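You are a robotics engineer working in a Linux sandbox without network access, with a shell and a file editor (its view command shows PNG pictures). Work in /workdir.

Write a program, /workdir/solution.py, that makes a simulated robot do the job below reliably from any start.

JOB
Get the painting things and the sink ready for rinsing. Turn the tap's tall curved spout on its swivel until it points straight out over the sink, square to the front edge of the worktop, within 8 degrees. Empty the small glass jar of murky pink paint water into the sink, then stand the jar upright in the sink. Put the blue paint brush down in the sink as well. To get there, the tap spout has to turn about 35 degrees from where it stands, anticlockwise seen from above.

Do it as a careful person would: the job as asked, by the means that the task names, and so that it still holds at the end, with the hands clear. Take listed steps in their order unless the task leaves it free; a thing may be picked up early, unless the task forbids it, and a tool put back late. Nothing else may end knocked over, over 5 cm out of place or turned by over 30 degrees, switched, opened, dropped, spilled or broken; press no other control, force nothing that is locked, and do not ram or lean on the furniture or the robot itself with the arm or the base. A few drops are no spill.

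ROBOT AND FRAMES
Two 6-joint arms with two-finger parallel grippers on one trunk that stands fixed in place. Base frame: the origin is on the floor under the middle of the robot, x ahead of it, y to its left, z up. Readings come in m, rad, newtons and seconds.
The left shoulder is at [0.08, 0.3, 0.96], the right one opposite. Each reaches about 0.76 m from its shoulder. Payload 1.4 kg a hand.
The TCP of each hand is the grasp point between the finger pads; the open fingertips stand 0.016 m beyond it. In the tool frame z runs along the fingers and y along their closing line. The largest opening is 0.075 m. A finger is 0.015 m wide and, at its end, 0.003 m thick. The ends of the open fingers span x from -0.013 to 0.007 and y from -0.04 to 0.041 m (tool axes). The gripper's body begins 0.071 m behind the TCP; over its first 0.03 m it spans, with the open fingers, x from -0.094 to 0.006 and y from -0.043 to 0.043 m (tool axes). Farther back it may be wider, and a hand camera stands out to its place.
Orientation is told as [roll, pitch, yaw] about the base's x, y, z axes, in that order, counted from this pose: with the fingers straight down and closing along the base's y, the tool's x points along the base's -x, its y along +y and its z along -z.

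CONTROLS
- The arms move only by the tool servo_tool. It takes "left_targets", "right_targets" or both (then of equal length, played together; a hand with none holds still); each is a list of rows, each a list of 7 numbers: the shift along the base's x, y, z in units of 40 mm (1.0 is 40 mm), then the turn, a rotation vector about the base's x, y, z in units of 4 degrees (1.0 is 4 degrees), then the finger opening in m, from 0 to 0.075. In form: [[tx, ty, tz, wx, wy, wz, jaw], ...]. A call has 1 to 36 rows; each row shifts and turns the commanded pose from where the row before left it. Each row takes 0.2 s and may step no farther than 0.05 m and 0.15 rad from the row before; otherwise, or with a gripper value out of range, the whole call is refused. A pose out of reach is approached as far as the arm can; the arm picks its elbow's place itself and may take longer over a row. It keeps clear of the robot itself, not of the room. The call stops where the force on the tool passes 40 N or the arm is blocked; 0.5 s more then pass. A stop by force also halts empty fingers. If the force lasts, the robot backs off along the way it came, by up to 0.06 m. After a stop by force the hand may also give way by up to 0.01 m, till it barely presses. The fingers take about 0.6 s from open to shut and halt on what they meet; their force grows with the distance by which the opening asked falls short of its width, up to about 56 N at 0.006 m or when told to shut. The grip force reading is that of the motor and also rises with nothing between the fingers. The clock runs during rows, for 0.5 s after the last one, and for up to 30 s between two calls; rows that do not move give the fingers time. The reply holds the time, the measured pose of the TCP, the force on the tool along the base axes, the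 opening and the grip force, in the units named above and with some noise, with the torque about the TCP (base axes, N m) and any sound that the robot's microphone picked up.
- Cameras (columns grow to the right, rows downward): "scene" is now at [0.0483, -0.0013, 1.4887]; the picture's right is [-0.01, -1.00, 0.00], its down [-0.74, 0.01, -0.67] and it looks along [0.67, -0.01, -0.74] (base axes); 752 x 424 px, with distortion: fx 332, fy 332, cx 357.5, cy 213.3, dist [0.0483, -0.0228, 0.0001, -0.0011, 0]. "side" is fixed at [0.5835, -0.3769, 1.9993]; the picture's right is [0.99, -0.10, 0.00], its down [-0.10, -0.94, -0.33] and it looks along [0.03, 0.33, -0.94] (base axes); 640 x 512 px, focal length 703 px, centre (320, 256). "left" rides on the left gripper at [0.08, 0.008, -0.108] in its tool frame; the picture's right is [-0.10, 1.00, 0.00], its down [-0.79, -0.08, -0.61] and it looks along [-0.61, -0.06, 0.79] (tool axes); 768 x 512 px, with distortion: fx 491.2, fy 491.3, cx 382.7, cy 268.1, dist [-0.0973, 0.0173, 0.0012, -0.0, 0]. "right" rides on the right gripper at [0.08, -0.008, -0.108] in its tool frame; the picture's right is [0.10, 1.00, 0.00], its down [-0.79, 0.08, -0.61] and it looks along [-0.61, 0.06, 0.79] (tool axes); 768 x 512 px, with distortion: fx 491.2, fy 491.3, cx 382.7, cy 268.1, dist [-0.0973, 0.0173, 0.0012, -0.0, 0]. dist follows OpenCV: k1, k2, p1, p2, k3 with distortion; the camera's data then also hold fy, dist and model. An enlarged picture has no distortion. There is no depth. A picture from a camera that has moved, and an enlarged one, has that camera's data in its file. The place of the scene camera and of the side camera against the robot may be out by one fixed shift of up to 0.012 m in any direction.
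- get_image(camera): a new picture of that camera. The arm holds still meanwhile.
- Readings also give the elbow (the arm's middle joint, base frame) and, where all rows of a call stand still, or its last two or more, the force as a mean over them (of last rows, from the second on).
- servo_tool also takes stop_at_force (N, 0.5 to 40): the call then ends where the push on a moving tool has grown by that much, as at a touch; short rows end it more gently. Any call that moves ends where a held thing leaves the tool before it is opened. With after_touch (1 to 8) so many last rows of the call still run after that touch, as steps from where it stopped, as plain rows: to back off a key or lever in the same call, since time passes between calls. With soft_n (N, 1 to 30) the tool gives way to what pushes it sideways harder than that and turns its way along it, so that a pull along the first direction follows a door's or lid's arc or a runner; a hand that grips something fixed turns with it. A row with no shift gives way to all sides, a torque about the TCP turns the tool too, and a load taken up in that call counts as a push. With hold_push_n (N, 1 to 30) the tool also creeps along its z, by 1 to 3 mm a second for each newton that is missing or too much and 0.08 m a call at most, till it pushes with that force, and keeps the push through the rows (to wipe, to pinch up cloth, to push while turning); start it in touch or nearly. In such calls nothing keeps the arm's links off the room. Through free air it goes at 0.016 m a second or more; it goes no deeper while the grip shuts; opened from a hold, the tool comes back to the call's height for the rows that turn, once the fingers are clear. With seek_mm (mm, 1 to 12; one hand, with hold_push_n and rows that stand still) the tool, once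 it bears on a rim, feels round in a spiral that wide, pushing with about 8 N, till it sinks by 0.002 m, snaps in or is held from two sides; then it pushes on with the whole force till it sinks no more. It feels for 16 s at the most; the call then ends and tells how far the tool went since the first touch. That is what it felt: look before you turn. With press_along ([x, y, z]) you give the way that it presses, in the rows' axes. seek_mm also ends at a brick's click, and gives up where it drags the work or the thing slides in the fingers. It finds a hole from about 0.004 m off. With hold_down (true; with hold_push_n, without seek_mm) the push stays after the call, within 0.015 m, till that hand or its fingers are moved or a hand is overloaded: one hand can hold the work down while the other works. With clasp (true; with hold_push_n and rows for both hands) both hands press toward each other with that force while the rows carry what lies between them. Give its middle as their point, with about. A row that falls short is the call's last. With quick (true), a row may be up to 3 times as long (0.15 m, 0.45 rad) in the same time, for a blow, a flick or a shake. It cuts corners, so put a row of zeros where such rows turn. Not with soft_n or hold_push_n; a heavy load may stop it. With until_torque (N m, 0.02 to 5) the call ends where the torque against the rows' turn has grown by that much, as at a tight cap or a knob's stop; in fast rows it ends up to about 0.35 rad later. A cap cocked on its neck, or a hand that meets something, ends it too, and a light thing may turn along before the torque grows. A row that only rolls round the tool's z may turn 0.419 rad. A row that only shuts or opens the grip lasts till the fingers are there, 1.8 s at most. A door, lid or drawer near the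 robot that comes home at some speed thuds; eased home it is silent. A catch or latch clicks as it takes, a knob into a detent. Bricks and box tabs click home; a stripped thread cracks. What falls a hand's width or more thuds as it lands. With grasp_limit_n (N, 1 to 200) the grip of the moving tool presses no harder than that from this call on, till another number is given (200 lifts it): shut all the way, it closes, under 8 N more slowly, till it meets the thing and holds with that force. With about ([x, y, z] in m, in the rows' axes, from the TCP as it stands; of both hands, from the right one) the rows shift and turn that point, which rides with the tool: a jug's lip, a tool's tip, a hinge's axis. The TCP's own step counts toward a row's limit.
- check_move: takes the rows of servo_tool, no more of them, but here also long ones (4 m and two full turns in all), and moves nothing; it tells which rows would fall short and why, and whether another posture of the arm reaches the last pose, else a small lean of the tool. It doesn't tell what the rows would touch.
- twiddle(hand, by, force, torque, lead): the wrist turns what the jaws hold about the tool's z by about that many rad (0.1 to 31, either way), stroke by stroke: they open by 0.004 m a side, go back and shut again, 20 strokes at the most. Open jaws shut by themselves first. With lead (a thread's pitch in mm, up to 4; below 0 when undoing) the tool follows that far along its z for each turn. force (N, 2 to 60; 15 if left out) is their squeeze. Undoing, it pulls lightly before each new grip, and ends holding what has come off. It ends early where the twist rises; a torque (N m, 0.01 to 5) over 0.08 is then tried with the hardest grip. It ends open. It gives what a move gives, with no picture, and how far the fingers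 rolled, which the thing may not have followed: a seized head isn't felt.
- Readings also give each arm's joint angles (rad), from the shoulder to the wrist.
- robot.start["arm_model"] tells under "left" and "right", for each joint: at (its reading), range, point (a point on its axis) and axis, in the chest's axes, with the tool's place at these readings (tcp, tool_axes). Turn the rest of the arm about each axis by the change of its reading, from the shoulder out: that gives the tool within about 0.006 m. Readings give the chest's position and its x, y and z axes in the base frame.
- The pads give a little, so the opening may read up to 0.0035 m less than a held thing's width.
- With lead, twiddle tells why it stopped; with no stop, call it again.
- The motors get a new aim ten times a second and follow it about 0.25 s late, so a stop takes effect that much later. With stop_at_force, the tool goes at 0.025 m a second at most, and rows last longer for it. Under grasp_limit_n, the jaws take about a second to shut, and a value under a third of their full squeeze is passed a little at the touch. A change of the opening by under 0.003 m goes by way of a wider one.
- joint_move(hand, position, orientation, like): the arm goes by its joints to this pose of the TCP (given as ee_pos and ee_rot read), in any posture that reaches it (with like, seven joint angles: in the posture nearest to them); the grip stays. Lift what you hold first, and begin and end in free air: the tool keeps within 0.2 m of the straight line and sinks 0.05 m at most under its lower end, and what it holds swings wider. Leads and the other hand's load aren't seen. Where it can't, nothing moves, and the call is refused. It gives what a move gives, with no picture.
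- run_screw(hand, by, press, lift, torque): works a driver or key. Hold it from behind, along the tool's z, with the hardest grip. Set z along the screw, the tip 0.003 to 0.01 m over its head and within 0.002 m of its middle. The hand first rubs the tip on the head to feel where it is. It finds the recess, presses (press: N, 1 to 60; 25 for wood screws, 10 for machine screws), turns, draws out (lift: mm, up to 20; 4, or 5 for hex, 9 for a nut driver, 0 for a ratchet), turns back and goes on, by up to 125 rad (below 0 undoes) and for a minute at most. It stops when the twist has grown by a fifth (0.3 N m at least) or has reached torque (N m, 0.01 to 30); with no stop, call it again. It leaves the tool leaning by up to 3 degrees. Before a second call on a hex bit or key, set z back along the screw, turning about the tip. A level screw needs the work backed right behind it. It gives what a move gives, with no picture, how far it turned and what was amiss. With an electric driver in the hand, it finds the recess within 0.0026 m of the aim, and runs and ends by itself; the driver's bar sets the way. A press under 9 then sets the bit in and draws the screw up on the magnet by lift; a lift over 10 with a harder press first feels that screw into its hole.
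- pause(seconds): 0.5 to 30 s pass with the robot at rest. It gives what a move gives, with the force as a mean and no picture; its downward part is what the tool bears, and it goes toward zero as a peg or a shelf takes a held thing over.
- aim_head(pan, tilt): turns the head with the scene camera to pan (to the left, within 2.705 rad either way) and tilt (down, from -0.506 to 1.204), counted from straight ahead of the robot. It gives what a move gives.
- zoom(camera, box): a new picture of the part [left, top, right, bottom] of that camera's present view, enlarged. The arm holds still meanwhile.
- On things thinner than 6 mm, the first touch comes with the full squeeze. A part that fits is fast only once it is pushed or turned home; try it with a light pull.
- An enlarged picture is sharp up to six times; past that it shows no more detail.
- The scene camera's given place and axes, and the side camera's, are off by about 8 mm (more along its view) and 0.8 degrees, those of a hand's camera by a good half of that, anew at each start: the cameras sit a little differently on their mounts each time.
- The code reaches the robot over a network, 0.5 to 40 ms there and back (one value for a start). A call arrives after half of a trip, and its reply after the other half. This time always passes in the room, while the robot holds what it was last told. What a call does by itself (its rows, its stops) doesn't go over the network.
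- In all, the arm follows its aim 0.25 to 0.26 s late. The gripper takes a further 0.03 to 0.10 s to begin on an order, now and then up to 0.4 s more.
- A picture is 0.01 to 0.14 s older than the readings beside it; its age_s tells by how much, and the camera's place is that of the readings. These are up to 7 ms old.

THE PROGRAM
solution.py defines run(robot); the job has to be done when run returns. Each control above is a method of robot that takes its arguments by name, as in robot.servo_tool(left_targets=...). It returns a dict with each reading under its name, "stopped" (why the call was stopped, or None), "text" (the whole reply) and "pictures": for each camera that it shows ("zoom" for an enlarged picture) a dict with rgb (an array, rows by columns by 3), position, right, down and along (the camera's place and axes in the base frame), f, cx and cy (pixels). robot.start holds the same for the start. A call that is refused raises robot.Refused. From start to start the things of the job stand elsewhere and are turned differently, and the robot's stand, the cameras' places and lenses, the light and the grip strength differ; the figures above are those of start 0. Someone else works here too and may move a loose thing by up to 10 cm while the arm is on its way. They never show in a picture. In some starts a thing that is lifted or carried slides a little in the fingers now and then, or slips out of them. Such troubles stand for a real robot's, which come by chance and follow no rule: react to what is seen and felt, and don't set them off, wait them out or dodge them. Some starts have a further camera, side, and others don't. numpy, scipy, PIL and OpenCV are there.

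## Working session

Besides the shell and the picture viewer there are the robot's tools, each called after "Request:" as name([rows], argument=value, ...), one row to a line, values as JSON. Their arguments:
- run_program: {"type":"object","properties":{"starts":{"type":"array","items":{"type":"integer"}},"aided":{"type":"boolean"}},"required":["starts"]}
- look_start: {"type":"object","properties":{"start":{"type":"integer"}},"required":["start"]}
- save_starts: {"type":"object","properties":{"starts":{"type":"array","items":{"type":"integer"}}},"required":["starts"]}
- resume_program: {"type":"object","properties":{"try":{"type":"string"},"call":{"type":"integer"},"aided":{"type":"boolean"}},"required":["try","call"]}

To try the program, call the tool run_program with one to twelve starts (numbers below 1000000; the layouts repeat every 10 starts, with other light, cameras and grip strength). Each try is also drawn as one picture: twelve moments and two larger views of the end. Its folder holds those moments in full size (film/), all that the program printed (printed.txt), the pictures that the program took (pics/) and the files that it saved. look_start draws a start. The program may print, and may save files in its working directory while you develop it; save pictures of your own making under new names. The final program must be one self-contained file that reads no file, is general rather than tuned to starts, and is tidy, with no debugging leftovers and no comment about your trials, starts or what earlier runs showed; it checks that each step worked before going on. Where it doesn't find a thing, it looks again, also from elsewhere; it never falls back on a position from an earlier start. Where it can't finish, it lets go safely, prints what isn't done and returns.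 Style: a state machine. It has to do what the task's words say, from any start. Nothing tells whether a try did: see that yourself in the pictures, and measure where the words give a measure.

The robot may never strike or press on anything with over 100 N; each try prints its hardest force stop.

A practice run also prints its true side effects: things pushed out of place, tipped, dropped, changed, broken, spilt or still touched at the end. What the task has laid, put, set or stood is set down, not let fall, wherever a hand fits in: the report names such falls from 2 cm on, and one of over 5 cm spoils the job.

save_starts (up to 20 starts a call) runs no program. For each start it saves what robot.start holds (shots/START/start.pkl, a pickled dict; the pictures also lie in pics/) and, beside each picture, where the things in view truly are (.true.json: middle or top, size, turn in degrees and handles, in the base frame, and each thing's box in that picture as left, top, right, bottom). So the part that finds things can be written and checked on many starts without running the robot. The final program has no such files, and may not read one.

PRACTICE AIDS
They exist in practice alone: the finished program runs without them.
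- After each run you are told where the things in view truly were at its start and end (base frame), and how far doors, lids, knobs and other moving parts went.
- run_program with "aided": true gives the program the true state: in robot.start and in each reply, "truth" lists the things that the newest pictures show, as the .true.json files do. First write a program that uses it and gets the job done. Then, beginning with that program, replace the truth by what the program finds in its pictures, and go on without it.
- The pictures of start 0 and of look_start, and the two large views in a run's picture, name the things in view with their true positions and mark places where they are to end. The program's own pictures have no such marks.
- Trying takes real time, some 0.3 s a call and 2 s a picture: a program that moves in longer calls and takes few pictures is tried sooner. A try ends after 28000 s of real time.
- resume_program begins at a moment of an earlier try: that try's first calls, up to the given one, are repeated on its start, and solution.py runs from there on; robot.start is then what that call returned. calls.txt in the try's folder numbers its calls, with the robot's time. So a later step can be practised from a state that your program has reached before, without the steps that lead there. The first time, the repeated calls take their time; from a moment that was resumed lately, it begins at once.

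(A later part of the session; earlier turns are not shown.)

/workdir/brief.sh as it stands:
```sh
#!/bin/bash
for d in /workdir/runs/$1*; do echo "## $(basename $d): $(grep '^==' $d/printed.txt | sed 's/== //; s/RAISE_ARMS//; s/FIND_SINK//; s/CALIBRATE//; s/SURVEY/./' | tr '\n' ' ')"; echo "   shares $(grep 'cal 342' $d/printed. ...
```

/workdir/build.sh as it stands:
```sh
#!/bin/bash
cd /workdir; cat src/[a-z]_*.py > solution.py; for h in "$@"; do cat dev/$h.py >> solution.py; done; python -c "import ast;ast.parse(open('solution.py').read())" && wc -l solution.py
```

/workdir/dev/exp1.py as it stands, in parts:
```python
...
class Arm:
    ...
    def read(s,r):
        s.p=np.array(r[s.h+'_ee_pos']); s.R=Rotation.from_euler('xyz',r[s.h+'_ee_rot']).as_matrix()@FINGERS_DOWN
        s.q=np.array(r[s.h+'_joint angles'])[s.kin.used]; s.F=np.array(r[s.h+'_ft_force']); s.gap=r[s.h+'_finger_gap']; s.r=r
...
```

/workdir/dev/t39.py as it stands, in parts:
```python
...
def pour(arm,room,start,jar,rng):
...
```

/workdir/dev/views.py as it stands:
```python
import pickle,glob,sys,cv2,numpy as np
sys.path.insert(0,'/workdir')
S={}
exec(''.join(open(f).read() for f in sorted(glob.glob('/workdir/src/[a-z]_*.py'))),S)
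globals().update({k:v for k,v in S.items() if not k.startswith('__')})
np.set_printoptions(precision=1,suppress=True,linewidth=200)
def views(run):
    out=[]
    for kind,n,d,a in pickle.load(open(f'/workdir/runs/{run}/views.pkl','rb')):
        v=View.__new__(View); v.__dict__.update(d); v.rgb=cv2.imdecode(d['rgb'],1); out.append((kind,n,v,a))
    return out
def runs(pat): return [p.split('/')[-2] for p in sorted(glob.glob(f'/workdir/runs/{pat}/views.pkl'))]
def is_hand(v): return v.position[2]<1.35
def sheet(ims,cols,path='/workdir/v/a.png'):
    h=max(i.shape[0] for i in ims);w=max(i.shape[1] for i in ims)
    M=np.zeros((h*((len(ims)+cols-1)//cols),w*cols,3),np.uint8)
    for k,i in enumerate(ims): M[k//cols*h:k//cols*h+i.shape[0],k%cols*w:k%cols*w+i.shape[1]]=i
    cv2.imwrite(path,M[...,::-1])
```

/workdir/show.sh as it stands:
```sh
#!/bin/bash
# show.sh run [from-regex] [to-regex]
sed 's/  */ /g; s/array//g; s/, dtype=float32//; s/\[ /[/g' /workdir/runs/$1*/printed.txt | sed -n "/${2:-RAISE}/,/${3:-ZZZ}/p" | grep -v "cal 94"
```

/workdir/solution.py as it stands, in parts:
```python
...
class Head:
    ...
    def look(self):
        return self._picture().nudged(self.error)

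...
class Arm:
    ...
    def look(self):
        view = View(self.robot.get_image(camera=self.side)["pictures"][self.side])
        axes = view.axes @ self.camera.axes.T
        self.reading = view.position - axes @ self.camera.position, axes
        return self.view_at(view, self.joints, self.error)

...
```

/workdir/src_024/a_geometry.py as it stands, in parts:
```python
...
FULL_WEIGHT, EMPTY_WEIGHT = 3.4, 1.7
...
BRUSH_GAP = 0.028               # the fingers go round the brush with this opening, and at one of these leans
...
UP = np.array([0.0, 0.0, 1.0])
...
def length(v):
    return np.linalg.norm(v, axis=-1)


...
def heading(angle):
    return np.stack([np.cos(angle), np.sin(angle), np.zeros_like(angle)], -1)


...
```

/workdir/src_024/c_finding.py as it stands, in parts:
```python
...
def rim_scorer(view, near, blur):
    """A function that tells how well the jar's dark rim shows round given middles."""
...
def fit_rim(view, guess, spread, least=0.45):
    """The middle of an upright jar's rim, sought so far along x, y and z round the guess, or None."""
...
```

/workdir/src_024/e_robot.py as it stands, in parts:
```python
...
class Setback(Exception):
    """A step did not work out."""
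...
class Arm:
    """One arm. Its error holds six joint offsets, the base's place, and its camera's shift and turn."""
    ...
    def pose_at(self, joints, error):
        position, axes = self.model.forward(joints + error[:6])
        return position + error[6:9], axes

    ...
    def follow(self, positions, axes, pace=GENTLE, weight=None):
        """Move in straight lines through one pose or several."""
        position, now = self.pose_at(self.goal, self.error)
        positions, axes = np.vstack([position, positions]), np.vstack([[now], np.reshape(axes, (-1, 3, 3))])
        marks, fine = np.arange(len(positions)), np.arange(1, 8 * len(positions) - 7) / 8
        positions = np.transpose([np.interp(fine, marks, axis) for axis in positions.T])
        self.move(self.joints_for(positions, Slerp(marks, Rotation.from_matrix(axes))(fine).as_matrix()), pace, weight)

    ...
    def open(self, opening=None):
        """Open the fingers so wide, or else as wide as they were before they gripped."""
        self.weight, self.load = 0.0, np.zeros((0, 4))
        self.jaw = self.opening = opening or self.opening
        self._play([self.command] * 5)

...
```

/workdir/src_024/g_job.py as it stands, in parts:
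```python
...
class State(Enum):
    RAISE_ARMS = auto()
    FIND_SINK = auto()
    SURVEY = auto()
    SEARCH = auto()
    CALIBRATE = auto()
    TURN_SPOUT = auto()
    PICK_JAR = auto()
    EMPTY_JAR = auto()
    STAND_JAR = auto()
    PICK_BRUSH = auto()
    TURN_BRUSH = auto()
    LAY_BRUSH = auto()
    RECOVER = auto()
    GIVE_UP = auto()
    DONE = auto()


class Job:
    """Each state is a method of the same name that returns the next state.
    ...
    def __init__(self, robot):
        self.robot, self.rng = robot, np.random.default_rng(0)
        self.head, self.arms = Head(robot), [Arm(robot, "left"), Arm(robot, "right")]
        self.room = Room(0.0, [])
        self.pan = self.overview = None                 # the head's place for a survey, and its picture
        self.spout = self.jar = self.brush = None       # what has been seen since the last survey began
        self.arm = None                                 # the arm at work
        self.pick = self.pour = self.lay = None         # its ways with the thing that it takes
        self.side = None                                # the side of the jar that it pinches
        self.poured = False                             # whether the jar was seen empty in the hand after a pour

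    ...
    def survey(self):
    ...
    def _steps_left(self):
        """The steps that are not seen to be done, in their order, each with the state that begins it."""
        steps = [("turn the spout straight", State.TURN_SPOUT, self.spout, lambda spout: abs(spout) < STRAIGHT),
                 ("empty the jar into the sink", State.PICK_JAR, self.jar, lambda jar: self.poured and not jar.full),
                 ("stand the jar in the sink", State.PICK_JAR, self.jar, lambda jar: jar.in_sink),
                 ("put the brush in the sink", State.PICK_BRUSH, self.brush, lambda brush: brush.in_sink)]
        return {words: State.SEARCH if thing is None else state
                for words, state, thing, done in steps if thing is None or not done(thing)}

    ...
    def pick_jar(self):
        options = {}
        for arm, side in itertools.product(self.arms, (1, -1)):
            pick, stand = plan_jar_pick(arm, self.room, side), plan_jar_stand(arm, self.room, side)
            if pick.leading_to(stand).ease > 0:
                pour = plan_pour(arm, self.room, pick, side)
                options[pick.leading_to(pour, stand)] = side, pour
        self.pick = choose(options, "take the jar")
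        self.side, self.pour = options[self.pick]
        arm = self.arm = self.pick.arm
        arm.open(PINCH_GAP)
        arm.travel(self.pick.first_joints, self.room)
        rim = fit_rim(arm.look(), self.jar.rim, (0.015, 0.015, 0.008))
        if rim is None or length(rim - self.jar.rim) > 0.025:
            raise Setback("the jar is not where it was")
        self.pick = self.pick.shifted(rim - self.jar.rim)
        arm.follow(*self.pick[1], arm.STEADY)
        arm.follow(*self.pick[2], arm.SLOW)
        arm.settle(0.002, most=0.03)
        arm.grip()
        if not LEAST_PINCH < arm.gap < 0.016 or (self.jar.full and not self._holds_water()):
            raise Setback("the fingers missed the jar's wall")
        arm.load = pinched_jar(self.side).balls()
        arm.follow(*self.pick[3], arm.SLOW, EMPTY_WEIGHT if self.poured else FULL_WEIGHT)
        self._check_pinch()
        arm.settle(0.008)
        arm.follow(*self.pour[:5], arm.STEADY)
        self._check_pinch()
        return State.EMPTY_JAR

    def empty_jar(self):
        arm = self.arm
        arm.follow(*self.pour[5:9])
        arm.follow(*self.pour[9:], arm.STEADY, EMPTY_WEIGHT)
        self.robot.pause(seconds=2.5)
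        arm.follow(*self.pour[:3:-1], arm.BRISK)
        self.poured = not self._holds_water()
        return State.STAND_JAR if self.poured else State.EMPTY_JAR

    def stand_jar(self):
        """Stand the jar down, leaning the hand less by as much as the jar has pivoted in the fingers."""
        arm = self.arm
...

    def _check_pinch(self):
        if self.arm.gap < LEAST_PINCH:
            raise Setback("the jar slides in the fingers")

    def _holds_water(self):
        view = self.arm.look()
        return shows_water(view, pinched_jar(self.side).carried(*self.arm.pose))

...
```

```bash
cd /workdir; python - <<'E'
p='src/g_job.py'; s=open(p).read()
def rep(a,b):
    global s
    assert s.count(a)==1,a
    s=s.replace(a,b)
rep("# whether the jar was seen empty in the hand after a pour","# whether the jar has been tipped over the sink")
rep("""        arm.follow(*self.pick[3], arm.SLOW, EMPTY_WEIGHT if self.poured else FULL_WEIGHT)
""","""        arm.follow(*self.pick[3], arm.SLOW, EMPTY_WEIGHT if self._emptied(self.jar) else FULL_WEIGHT)
""")
rep("""        self._check_pinch()
        return State.EMPTY_JAR
""","""        self._check_pinch()
        return State.STAND_JAR if self._emptied(self.jar) else State.EMPTY_JAR
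""")
rep("""        self.robot.pause(seconds=2.5)
        arm.follow(*self.pour[:3:-1], arm.BRISK)
        self.poured = not self._holds_water()
        return State.STAND_JAR if self.poured else State.EMPTY_JAR
""","""        self.robot.pause(seconds=2.5)
        self.poured = True
        arm.follow(*self.pour[:3:-1], arm.BRISK)
        if self._holds_water():
            raise Setback("water is left in the jar")
        return State.STAND_JAR
""")
rep("self.jar, lambda jar: self.poured and not jar.full),","self.jar, self._emptied),")
rep("""    def _check_pinch(self):
""","""    def _emptied(self, jar):
        return self.poured and not jar.full

    def _check_pinch(self):
""")
open(p,'w').write(s)
E
cat > dev/exp_doubt.py <<'E'

# Test: a made-up "water left" after the first pour, and a first brush grip on nothing.
_hw = Job._holds_water
_once = {'water': True, 'brush': True}
def _h(self):
    r = _hw(self)
    return True if self.poured and _once.pop('water', False) else r
Job._holds_water = _h
_grip = Arm.grip
def _g(arm, force=200):
    if arm.opening == BRUSH_GAP and _once.pop('brush', False):
        p, ax = arm.pose_at(arm.goal, arm.error)
        arm.follow(p + 0.02 * UP, ax, arm.SLOW); _grip(arm); arm.gap = 0.006
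    else:
        _grip(arm, force)
Arm.grip = _g
E
bash build.sh hooks exp_doubt
```

```text
1530 solution.py
```

Request:
run_program(starts=[2,4,6,9], aided=true)

```text
start 2: the program ran to its end; ended at 428 s after 165 calls; force stops 0; side effects: none; picture: runs/026_start2/film.png
truly, at the start (base frame, m): tap spout middle [0.848, -0.055, 1.182], turned to -35.0 degrees (shut 0.0, open 60.0); rinse jar middle [0.41, -0.279, 0.958], turned -82.0 degrees; sink bowl middle [0.679, -0.1, 0.752], turned -90.0 degrees; sink bowl inside top [0.677, -0.1, 0.74], turned -90.0 degrees; blue wash brush middle [0.413, -0.124, 0.914], turned -79.0 degrees; mug middle [0.6, 0.261, 0.957], turned -60.0 degrees; water jug middle [0.7, 0.411, 1.015], turned -90.0 degrees
truly, at the end (base frame, m): tap spout middle [0.834, -0.097, 1.182], turned to -2.4 degrees (shut 0.0, open 60.0); rinse jar middle [0.629, -0.231, 0.788], turned -125.0 degrees; sink bowl middle [0.679, -0.1, 0.752], turned -90.0 degrees; sink bowl inside top [0.677, -0.1, 0.74], turned -90.0 degrees; blue wash brush middle [0.644, -0.041, 0.744], turned -90.0 degrees
truly, parts that move: tap spout turns from 0 (shut) to 60 (open) degrees: -35 at the start, -35 to -2.4 on the way, -2.4 at the end; tap lever turns from 0 (shut) to 40 (open) degrees: 0 at the start, 0 to 0 on the way, 0 at the end; left sink cupboard door turns from 0 (shut) to 94 (open) degrees: 0 at the start, 0 to 0 on the way, 0 at the end

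start 4: the program ran to its end; ended at 422 s after 161 calls; force stops 0; side effects: none; picture: runs/026_start4/film.png
truly, at the start (base frame, m): tap spout middle [0.848, 0.045, 1.182], turned to -35.0 degrees (shut 0.0, open 60.0); rinse jar middle [0.401, 0.133, 0.958], turned 176.0 degrees; sink bowl middle [0.679, 0.0, 0.752], turned -90.0 degrees; sink bowl inside top [0.677, 0.0, 0.74], turned -90.0 degrees; blue wash brush middle [0.526, 0.372, 0.914], turned 18.0 degrees
truly, at the end (base frame, m): tap spout middle [0.834, 0.003, 1.182], turned to -2.3 degrees (shut 0.0, open 60.0); rinse jar middle [0.586, 0.006, 0.788], turned 157.0 degrees; sink bowl middle [0.679, 0.0, 0.752], turned -90.0 degrees; sink bowl inside top [0.677, 0.0, 0.74], turned -90.0 degrees; blue wash brush middle [0.714, 0.087, 0.744], turned -30.0 degrees
truly, parts that move: tap spout turns from 0 (shut) to 60 (open) degrees: -35 at the start, -35 to -2.3 on the way, -2.3 at the end; tap lever turns from 0 (shut) to 40 (open) degrees: 0 at the start, 0 to 0 on the way, 0 at the end; left sink cupboard door turns from 0 (shut) to 94 (open) degrees: 0 at the start, 0 to 0 on the way, 0 at the end

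start 6: the program ran to its end; ended at 410 s after 155 calls; force stops 0; side effects: none; picture: runs/026_start6/film.png
truly, at the start (base frame, m): tap spout middle [0.798, -0.205, 1.182], turned to -35.0 degrees (shut 0.0, open 60.0); rinse jar middle [0.35, -0.218, 0.958], turned 95.0 degrees; sink bowl middle [0.629, -0.25, 0.752], turned -90.0 degrees; sink bowl inside top [0.627, -0.25, 0.74], turned -90.0 degrees; blue wash brush middle [0.371, 0.052, 0.914], turned 108.0 degrees; mug middle [0.55, 0.369, 0.957], turned -60.0 degrees; tap lever middle [0.862, -0.31, 0.982], turned to 0.0 degrees (shut 0.0, open 40.0); water jug middle [0.65, 0.519, 1.015], turned -90.0 degrees; plug middle [0.856, -0.06, 0.926], turned -90.0 degrees
truly, at the end (base frame, m): tap spout middle [0.784, -0.252, 1.182], turned to 1.4 degrees (shut 0.0, open 60.0); rinse jar middle [0.668, -0.388, 0.788], turned 40.0 degrees; sink bowl middle [0.629, -0.25, 0.752], turned -90.0 degrees; sink bowl inside top [0.627, -0.25, 0.74], turned -90.0 degrees; blue wash brush middle [0.666, -0.167, 0.744], turned 30.0 degrees; mug middle [0.55, 0.369, 0.957], turned -60.0 degrees
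truly, parts that move: tap spout turns from 0 (shut) to 60 (open) degrees: -35 at the start, -35 to 1.4 on the way, 1.4 at the end; tap lever turns from 0 (shut) to 40 (open) degrees: 0 at the start, 0 to 0 on the way, 0 at the end

start 9: the program ran to its end; ended at 394 s after 151 calls; force stops 0; side effects: none; picture: runs/026_start9/film.png
truly, at the start (base frame, m): tap spout middle [0.798, -0.205, 1.182], turned to -35.0 degrees (shut 0.0, open 60.0); rinse jar middle [0.355, -0.263, 0.958], turned -91.0 degrees; sink bowl middle [0.629, -0.25, 0.752], turned -90.0 degrees; sink bowl inside top [0.627, -0.25, 0.74], turned -90.0 degrees; blue wash brush middle [0.38, -0.117, 0.914], turned -90.0 degrees; mug middle [0.55, 0.262, 0.957], turned -60.0 degrees; tap lever middle [0.862, -0.31, 0.982], turned to 0.0 degrees (shut 0.0, open 40.0); water jug middle [0.65, 0.413, 1.015], turned -90.0 degrees; plug middle [0.856, -0.06, 0.926], turned -90.0 degrees
truly, at the end (base frame, m): tap spout middle [0.784, -0.25, 1.182], turned to -0.3 degrees (shut 0.0, open 60.0); rinse jar middle [0.677, -0.387, 0.788], turned -110.0 degrees; sink bowl middle [0.629, -0.25, 0.752], turned -90.0 degrees; sink bowl inside top [0.627, -0.25, 0.74], turned -90.0 degrees; blue wash brush middle [0.616, -0.195, 0.744], turned -106.0 degrees; mug middle [0.55, 0.262, 0.957], turned -60.0 degrees
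truly, parts that move: tap spout turns from 0 (shut) to 60 (open) degrees: -35 at the start, -35 to -0.3 on the way, -0.3 at the end; tap lever turns from 0 (shut) to 40 (open) degrees: 0 at the start, 0 to 0 on the way, 0 at the end; left sink cupboard door turns from 0 (shut) to 94 (open) degrees: 0 at the start, 0 to 0 on the way, 0 at the end
```

```bash
cd /workdir; bash build.sh; bash brief.sh 026 | grep -v shares | sed 's/TURN_SPOUT/TS/g'; for s in 2 4 6 9; do bash show.sh 026_start$s PICK_JAR | grep -E " rim " | sed 's/.*rim (//; s/), (.*//; s/[( ]//g' | tr '\n' ' '; echo; bash show.sh 026_start$s | grep " at " | tail -1 | cut -c1-70; done
```

```text
1461 solution.py
## 026_start2:   .  .  . TS . TS . PICK_JAR EMPTY_JAR RECOVER . PICK_JAR STAND_JAR . PICK_BRUSH RECOVER . PICK_BRUSH LAY_BRUSH . 
EMPTY_JAR: water is left in the jar
PICK_BRUSH: the hand has lost what it held
## 026_start4:   .  .  . TS . PICK_JAR EMPTY_JAR RECOVER . PICK_JAR STAND_JAR . PICK_BRUSH RECOVER . PICK_BRUSH LAY_BRUSH . 
EMPTY_JAR: water is left in the jar
PICK_BRUSH: the hand has lost what it held
## 026_start6:   .  .  . TS . PICK_JAR EMPTY_JAR RECOVER . PICK_JAR STAND_JAR . PICK_BRUSH RECOVER . PICK_BRUSH LAY_BRUSH . 
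EMPTY_JAR: water is left in the jar
PICK_BRUSH: the hand has lost what it held
## 026_start9:   .  .  . TS . PICK_JAR EMPTY_JAR RECOVER . PICK_JAR STAND_JAR . PICK_BRUSH RECOVER . PICK_BRUSH LAY_BRUSH . 
EMPTY_JAR: water is left in the jar
PICK_BRUSH: the hand has lost what it held
[-266.8,-180.1,1002.7] [-270.,-176.3,1005.] [-269.8,-175.6,1002.7] [-48.5,-132.7,835.] [-48.4,-132.2,835.] [-48.4,-132.2,835.] 
 #162 t427 r at [-498.5 -343.6 1099.7] miss [3.4 2. 2.3] qlag [-35 1 4
[-278.,133.8,1004.7] [-279.9,136.,1005.] [-280.,136.2,1003.9] [-91.4,5.4,835.] [-91.2,5.3,835.] [-91.5,6.,835.] 
 #158 t422 l at [-503.3 441.9 1095.7] miss [-0.5 -0.4 1.2] qlag [2 2 3
[-275.8,38.7,1004.1] [-278.3,28.2,1005.] [-276.,36.7,1003.6] [40.9,-138.,835.] [40.7,-138.,835.] [40.7,-138.,835.] 
 #152 t410 r at [-444.9 -182.9 1092.3] miss [-1.7 -3.1 4.3] qlag [41 -
[-272.6,-9.1,1006.3] [-275.7,-12.7,1005.] [-275.8,-7.9,1005.8] [49.,-137.6,835.] [48.5,-137.7,835.] [48.5,-137.7,835.] 
 #148 t394 r at [-443.8 -181.4 1093.8] miss [1.9 1.3 0.8] qlag [-24 1 
```

```bash
cd /workdir; awk 'length>120{print FILENAME": "FNR}' src/*.py; python - <<'E'
import ast,re,collections
s=open('solution.py').read(); t=ast.parse(s)
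words=collections.Counter(re.findall(r'[A-Za-z_]\w*',s))
defs=set()
for n in ast.walk(t):
    if isinstance(n,(ast.FunctionDef,ast.ClassDef)): defs.add(n.name)
    if isinstance(n,ast.Name) and isinstance(n.ctx,ast.Store) and n.id.isupper(): defs.add(n.id)
    if isinstance(n,ast.alias): defs.add((n.asname or n.name).split('.')[0])
loads=collections.Counter([n.id for n in ast.walk(t) if isinstance(n,ast.Name) and isinstance(n.ctx,ast.Load)]+[n.attr for n in ast.walk(t) if isinstance(n,ast.Attribute) and isinstance(n.ctx,ast.Load)])
print('unused:',sorted(d for d in defs if not loads[d]))
print('attrs:',sorted({n.attr for n in ast.walk(t) if isinstance(n,ast.Attribute) and isinstance(n.ctx,ast.Store) and not loads[n.attr]}))
for f in ast.walk(t):
    if isinstance(f,ast.FunctionDef):
        st={n.id for n in ast.walk(f) if isinstance(n,ast.Name) and isinstance(n.ctx,ast.Store)}|{a.arg for a in f.args.args}
        ld={n.id for n in ast.walk(f) if isinstance(n,ast.Name) and isinstance(n.ctx,ast.Load)}
        if st-ld-{'_','self'}: print(f.name,st-ld-{'_','self'})
E
grep -n "print(\|open(\|truth\|pickle\|imwrite\|TODO\|layout\|trial" solution.py | cut -c1-130; grep -l "jar is not where" runs/*/printed.txt | tr '\n' ' '; echo; cat runs/01[5-9]*/printed.txt runs/02[0-5]*/printed.txt | grep -v '^ \|^==\|TEST' | cut -c1-70 | sort | uniq -c | sort -rn
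```

```text
unused: ['__getitem__', '__init__', 'empty_jar', 'find_sink', 'give_up', 'lay_brush', 'pick_brush', 'pick_jar', 'raise_arms', 'recover', 'search', 'stand_jar', 'survey', 'turn_brush', 'turn_spout']
attrs: []
127:        trials = guesses + 0.5 * (leaders - guesses + rng.permutation(guesses) - rng.permutation(guesses))
128:        trial_values = score(trials)
129:        better = trial_values > values
130:        guesses[better], values[better] = trials[better], trial_values[better]
857:    def open(self, opening=None):
866:        self.open(opening)
910:            self.open(OPEN)
1207:                print(f"{state.name}: {setback}")
1328:        arm.open(PINCH_GAP)
1376:        arm.open(BRUSH_GAP)
1396:        arm.open(0.006)
1446:        print("Not seen to be done:", "; ".join(self._steps_left()))
1454:            self.arm.open()
runs/023_start71/printed.txt 
     24 PICK_BRUSH: the fingers missed the brush
     13 PICK_BRUSH: the brush is not where it was
      8 PICK_BRUSH: no hand can take the brush
      6 TURN_BRUSH: no hand can reach the brush
      6 PICK_JAR: no hand can take the jar
      6 Not seen to be done: put the brush in the sink
      5 PICK_JAR: the jar slides in the fingers
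      5 Not seen to be done: empty the jar into the sink; stand the jar in the
      2 PICK_BRUSH: stopped in row 1 (left hand): the force on the tool passed
      1 RECOVER: the hand does not get down
      1 RECOVER: stopped in row 18 (left hand): the held thing left the tool; 
      1 PICK_JAR: the jar is not where it was
      1 PICK_JAR: the hand has lost what it held
      1 PICK_JAR: stopped in row 8 (right hand): the held thing left the tool;
      1 PICK_JAR: stopped in row 24 (right hand): the held thing left the tool
      1 PICK_JAR: stopped in row 24 (left hand): the held thing left the tool;
      1 PICK_JAR: stopped in row 13 (right hand): the held thing left the tool
      1 PICK_BRUSH: stopped in row 1 (right hand): the force on the tool passe
      1 Not seen to be done: turn the spout straight; empty the jar into the s
      1 Not seen to be done: empty the jar into the sink; put the brush in the
```

```bash
cd /workdir; cat > dev/exp_moved.py <<'E'

# Test: the jar is believed to be elsewhere, as if it had been moved since the survey.
_offs = [(0.0, 0.09), (0.02, -0.05), (0.0, 0.032), (-0.008, -0.018)]
_pj = Job.pick_jar
def _p(self):
    if _offs: self.jar.rim = self.jar.rim + np.r_[_offs.pop(0), 0]
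    return _pj(self)
Job.pick_jar = _p
E
bash build.sh hooks exp_moved
```

```text
1522 solution.py
```

Request:
run_program(starts=[1,5,8], aided=true)

```text
start 1: the program ran to its end; ended at 366 s after 141 calls; force stops 0; side effects: none; picture: runs/027_start1/film.png
truly, at the start (base frame, m): tap spout middle [0.798, -0.255, 1.182], turned to -35.0 degrees (shut 0.0, open 60.0); rinse jar middle [0.352, -0.273, 0.958], turned -169.0 degrees; sink bowl middle [0.629, -0.3, 0.752], turned -90.0 degrees; sink bowl inside top [0.627, -0.3, 0.74], turned -90.0 degrees; blue wash brush middle [0.451, -0.015, 0.914], turned -3.0 degrees; mug middle [0.55, 0.288, 0.957], turned -60.0 degrees; tap lever middle [0.862, -0.36, 0.982], turned to 0.0 degrees (shut 0.0, open 40.0); plug middle [0.856, -0.11, 0.926], turned -90.0 degrees; water jug middle [0.65, 0.438, 1.015], turned -90.0 degrees
truly, at the end (base frame, m): tap spout middle [0.784, -0.298, 1.182], turned to -1.5 degrees (shut 0.0, open 60.0); rinse jar middle [0.638, -0.413, 0.788], turned -174.0 degrees; sink bowl middle [0.629, -0.3, 0.752], turned -90.0 degrees; sink bowl inside top [0.627, -0.3, 0.74], turned -90.0 degrees; blue wash brush middle [0.641, -0.217, 0.744], turned 60.0 degrees; mug middle [0.55, 0.288, 0.957], turned -60.0 degrees
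truly, parts that move: tap spout turns from 0 (shut) to 60 (open) degrees: -35 at the start, -35 to -1.5 on the way, -1.5 at the end; tap lever turns from 0 (shut) to 40 (open) degrees: 0 at the start, 0 to 0 on the way, 0 at the end; left sink cupboard door turns from 0 (shut) to 94 (open) degrees: 0 at the start, 0 to 0 on the way, 0 at the end

start 5: the program ran to its end; ended at 520 s after 202 calls; force stops 0; side effects: none; picture: runs/027_start5/film.png
truly, at the start (base frame, m): tap spout middle [0.848, -0.055, 1.182], turned to -35.0 degrees (shut 0.0, open 60.0); rinse jar middle [0.406, -0.089, 0.958], turned 104.0 degrees; sink bowl middle [0.679, -0.1, 0.752], turned -90.0 degrees; sink bowl inside top [0.677, -0.1, 0.74], turned -90.0 degrees; blue wash brush middle [0.436, 0.225, 0.914], turned 179.0 degrees; mug middle [0.6, 0.519, 0.957], turned -60.0 degrees
truly, at the end (base frame, m): tap spout middle [0.834, -0.098, 1.182], turned to -1.2 degrees (shut 0.0, open 60.0); rinse jar middle [0.661, -0.236, 0.788], turned 51.0 degrees; sink bowl middle [0.679, -0.1, 0.752], turned -90.0 degrees; sink bowl inside top [0.677, -0.1, 0.74], turned -90.0 degrees; blue wash brush middle [0.649, -0.01, 0.744], turned 90.0 degrees; mug middle [0.6, 0.519, 0.957], turned -60.0 degrees
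truly, parts that move: tap spout turns from 0 (shut) to 60 (open) degrees: -35 at the start, -35 to -1.2 on the way, -1.2 at the end; tap lever turns from 0 (shut) to 40 (open) degrees: 0 at the start, 0 to 0 on the way, 0 at the end; left sink cupboard door turns from 0 (shut) to 94 (open) degrees: 0 at the start, 0 to 0 on the way, 0 at the end

start 8: the program ran to its end; ended at 516 s after 193 calls; force stops 0; side effects: none; picture: runs/027_start8/film.png
truly, at the start (base frame, m): tap spout middle [0.848, -0.055, 1.182], turned to -35.0 degrees (shut 0.0, open 60.0); rinse jar middle [0.409, -0.195, 0.958], turned 16.0 degrees; sink bowl middle [0.679, -0.1, 0.752], turned -90.0 degrees; sink bowl inside top [0.677, -0.1, 0.74], turned -90.0 degrees; blue wash brush middle [0.43, 0.015, 0.914], turned -90.0 degrees; mug middle [0.6, 0.395, 0.957], turned -60.0 degrees
truly, at the end (base frame, m): tap spout middle [0.834, -0.098, 1.182], turned to -1.3 degrees (shut 0.0, open 60.0); rinse jar middle [0.59, -0.122, 0.788], turned 67.0 degrees; sink bowl middle [0.679, -0.1, 0.752], turned -90.0 degrees; sink bowl inside top [0.677, -0.1, 0.74], turned -90.0 degrees; blue wash brush middle [0.741, -0.213, 0.744], turned -148.0 degrees; mug middle [0.6, 0.395, 0.957], turned -60.0 degrees
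truly, parts that move: tap spout turns from 0 (shut) to 60 (open) degrees: -35 at the start, -35 to -1.3 on the way, -1.3 at the end; tap lever turns from 0 (shut) to 40 (open) degrees: 0 at the start, 0 to 0 on the way, 0 at the end; right sink cupboard door turns from 0 (shut) to 94 (open) degrees: 0 at the start, 0 to 0 on the way, 0 at the end
```

```bash
cd /workdir; bash build.sh; bash brief.sh 027 | grep -v shares | sed 's/TURN_SPOUT/TS/g'; for s in 5 8; do echo "-- $s"; bash show.sh 027_start$s PICK_JAR EMPTY_JAR | grep -E " rim |gap [0-9.]* [1-9][0-9]|PICK_JAR:" | sed 's/qlag \[[^]]*\] [-+0]* //; s/[()]//g' | cut -c1-110; done
```

```text
1461 solution.py
## 027_start1:   .  .  . TS . PICK_JAR RECOVER . PICK_JAR RECOVER . PICK_JAR RECOVER . PICK_JAR EMPTY_JAR STAND_JAR . PICK_BRUSH LAY_BRUSH . 
PICK_JAR: the jar is not where it was
PICK_JAR: the jar is not where it was
PICK_JAR: the jar is not where it was
## 027_start5:   .  .  . TS . TS . PICK_JAR RECOVER . PICK_JAR RECOVER . PICK_JAR RECOVER . PICK_JAR EMPTY_JAR STAND_JAR . PICK_BRUSH RECOVER . PICK_BRUSH LAY_BRUSH . PICK_BRUSH LAY_BRUSH . 
PICK_JAR: the jar is not where it was
PICK_JAR: the jar is not where it was
PICK_JAR: the jar is not where it was
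PICK_BRUSH: the brush is not where it was
## 027_start8:   .  .  . TS . TS . PICK_JAR RECOVER . PICK_JAR RECOVER . PICK_JAR RECOVER . PICK_JAR RECOVER . PICK_JAR EMPTY_JAR STAND_JAR . PICK_BRUSH RECOVER . PICK_BRUSH LAY_BRUSH . 
PICK_JAR: the jar is not where it was
PICK_JAR: the jar is not where it was
PICK_JAR: the jar is not where it was
PICK_JAR: the jar slides in the fingers
PICK_BRUSH: the brush is not where it was
-- 5
 #77 rim None
PICK_JAR: the jar is not where it was
 #84 rim [-272.2, 10.2, 1005. ], [2. , 0.2, 0. ], [100.]
 #87 rim None
PICK_JAR: the jar is not where it was
 #94 rim [-272.2, 10.2, 1005. ], [2., -0., 0.], [100.]
 #97 rim None
PICK_JAR: the jar is not where it was
 #104 rim [-272.2, 10.2, 1005. ], [2.1, 0.1, 0. ], [100.]
 #107 rim [-272.2, 12.2, 1005.7], [8. , 20. , 0.7], [96.9]
 #114 t311 r at [-283.7 44.1 987.8] miss [-0. 1. 0.2] F [2 1 0] gap 11.4 60.0 
 #116 t314 r at [-282.9 44.5 1015.2] miss [0.7 1.3 -2.4] F [-2 -1 -5] gap 11.3 60.7 
 #117 t320 r at [-273.2 57.1 1108. ] miss [-1.5 0.3 2.1] F [-6 -1 -7] gap 11.3 60.1 
-- 8
 #74 rim None
PICK_JAR: the jar is not where it was
 #81 rim [-269.1, -96.4, 1005. ], [0.4, 1.8, 0. ], [94.9]
 #84 rim None
PICK_JAR: the jar is not where it was
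 #91 rim [-269.1, -96.5, 1005. ], [0.5, 1.8, 0. ], [94.8]
 #94 rim [-269.7, -94.8, 1005.9], [-0.5, -30.4, 0.9], [63.4]
PICK_JAR: the jar is not where it was
 #101 rim [-269.1, -96.5, 1005. ], [0.6, 1.7, 0. ], [95.2]
 #104 rim [-294.3, -109.1, 1010.3], [-17.2, 5.3, 5.3], [46.6]
 #111 t302 r at [-272.9 -136.7 997.9] miss [7.6 2.4 5.8] F [-1 1 5] gap 8.1 54.6 
 #113 t304 r at [-282.8 -138.9 1014.4] miss [-2.2 0.2 -7.8] F [0 0 -6] gap 7.0 55.0 
 #114 t306 r at [-281. -139.6 1020.5] miss [-0.5 -0.5 -1.6] F [-1 0 -7] gap 6.9 55.1 
 #115 t314 r at [-133. -150.1 1105.1] miss [-2.8 1.5 1.3] F [-7 1 -8] gap 6.9 54.6 
 #116 t315 r at [-130.6 -149.9 1106.6] miss [-0.4 1.6 2.8] F [-5 1 -8] gap 6.9 55.0 
PICK_JAR: the jar slides in the fingers
 #117 t323 r at [-275.1 -139.5 1020.6] miss [5.4 -0.4 28.5] F [1 1 -2] gap 6.9 55.1 
 #118 t325 r at [-274.8 -137. 1001.4] miss [5.7 2.1 9.2] F [3 0 3] gap 6.9 55.1 
 #119 t326 r at [-275.8 -137.1 1001. ] miss [4.7 2. 8.9] F [0 -1 4] gap 6.9 54.8 
 #120 t328 r at [-275.9 -136.8 1001.5] miss [-0.1 0.3 0.4] F [1 -2 2] gap 7.1 55.2 
 #128 rim [-273.6, -110.4, 1005. ], [1.5, 0.9, 0. ], [96.3]
 #131 rim [-274.4, -109.1, 1005.8], [-0.8, 1.3, 0.8], [93.4]
 #138 t372 r at [-256.9 -138.8 987.7] miss [1.2 -1.1 -0. ] F [-1 0 1] gap 11.5 55.7 
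 #140 t375 r at [-258.7 -138.9 1012.4] miss [-0.7 -1.2 -5.3] F [0 0 -6] gap 11.5 55.3 
 #141 t382 r at [-144.3 -122.8 1102.1] miss [-0.8 0.1 2.6] F [-5 2 -7] gap 9.2 54.8 
```

```bash
cd /workdir; cat > dev/t60.py <<'E'
from views import *
import time
rng=np.random.default_rng(1)
true=[];false=[];missed=[];T=0;N=0
for r in runs('01[5-9]*')+runs('02[0-6]*'):
    for kind,n,v,a in views(r):
        if kind!='fit_rim' or not is_hand(v) or a[1][2]==0: continue
        rim=fit_rim(v,a[0],a[1])
        if rim is None: continue
        sc=lambda x,g:round(float(rim_scorer(v,g,0.0003)(x[None])[0]),2)
        true.append((sc(rim,a[0]),r[:3]+'/'+r[9:],int(rim[2]*1e3)))
        for d in (0,0.02,0.05,0.09):
            g=a[0]+d*heading(rng.uniform(0,6.28)); t=time.time()
            f=fit_rim(v,g,(0.035,0.035,0.008),least=0); T+=time.time()-t;N+=1
            if f is None: continue
            if length(f-rim)>0.002:
                (missed if d<0.03 else false).append((sc(f,g),d,int(length(f-rim)*1e3),int(length(f-g)*1e3),true[-1][1]))
print(len(true),sorted(true)[:8]); print('missed',sorted(missed)[::-1][:12],len(missed)); print('false near guess',sorted([f for f in false if f[3]<25])[::-1][:6]); print(T/N)
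E
cd dev; OMP_NUM_THREADS=1 python t60.py
```

```text
106 [(0.69, '019/5', 838), (0.71, '023/71', 790), (0.81, '015/48', 1013), (0.81, '019/0', 839), (0.81, '019/4', 837), (0.81, '024/82', 1008), (0.82, '025/103', 1005), (0.83, '017/61', 1003)]
missed [(0.91, 0.02, 2, 18, '023/2'), (0.31, 0.02, 40, 38, '023/71'), (0.29, 0, 43, 30, '023/71')] 3
false near guess [(0.21, 0.05, 62, 12, '017/71'), (0.2, 0.05, 55, 17, '017/71'), (0.19, 0.09, 70, 23, '021/43'), (0.18, 0.09, 77, 19, '024/82'), (0.18, 0.05, 64, 17, '024/91'), (0.17, 0.09, 92, 16, '017/62')]
0.0884803758477265
```

```bash
cd /workdir; python - <<'E'
p='src/g_job.py'; s=open(p).read()
a="fit_rim(arm.look(), self.jar.rim, (0.015, 0.015, 0.008))"
assert s.count(a)==1
s=s.replace(a,"fit_rim(arm.look(), self.jar.rim, (0.035, 0.035, 0.008), least=0.6)")
for name,doc in {
 'raise_arms':"Lift both hands from under the worktop's edge and park them out of the head's sight.",
 'survey':"With the arms parked, look where the spout, the jar, the brush and other things are.",
 'search':"Look from other places, with the head and then the hands, for what the survey missed.",
 'turn_spout':"Grip the nozzle lightly and lead it round the swivel.",
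 'pick_jar':"Check the jar's place from close by, pinch its wall and carry it to where the pour begins.",
 'empty_jar':"Tip the jar over the bowl, let it drain, right it and look that the water is gone.",
 'pick_brush':"Check the brush's place from close by, grip its handle and lift it.",
 'give_up':"Say what is left to do, set down what the hand holds and draw the hand back.",
}.items():
    head=f"    def {name}(self):\n"
    assert s.count(head)==1 and not s[s.index(head)+len(head):].lstrip().startswith('"""')
    s=s.replace(head,head+f'        """{doc}"""\n')
s=s.replace("Lift both hands from under the worktop's edge and park them out of the head's sight.","Lift both hands above the worktop and park them at the sides, clear of the head's view.")
open(p,'w').write(s)
p='src/a_geometry.py'; s=open(p).read()
s=s.replace("trial_values","new_values").replace("trials","offspring"); open(p,'w').write(s)
E
cat > dev/t61.py <<'E'
from views import *
for kind,n,v,a in views('027_start8'):
    if kind=='fit_rim' and is_hand(v):
        r=fit_rim(v,a[0],(0.035,0.035,0.008),least=0.6); print(n,a[0]*1e3,None if r is None else r*1e3)
E
awk 'length>120{print FILENAME": "FNR}' src/*.py; (cd dev; OMP_NUM_THREADS=1 python t61.py); bash build.sh; tail -5 solution.py; md5sum solution.py
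```

```text
74 [-269.1   -6.5 1005. ] None
84 [-249.1 -146.4 1005. ] None
94 [-269.1  -64.5 1005. ] [-269.3  -94.6 1006.3]
104 [-277.1 -114.5 1005. ] [-269.7  -95.1 1005.8]
131 [-273.6 -110.4 1005. ] [-274.4 -109.1 1005.8]
1469 solution.py
                self.arm.follow(*withdrawal[:])


def run(robot):
    Job(robot).run()
a8e7cd5ea43b3aa2bb37c164c062388f  solution.py
```

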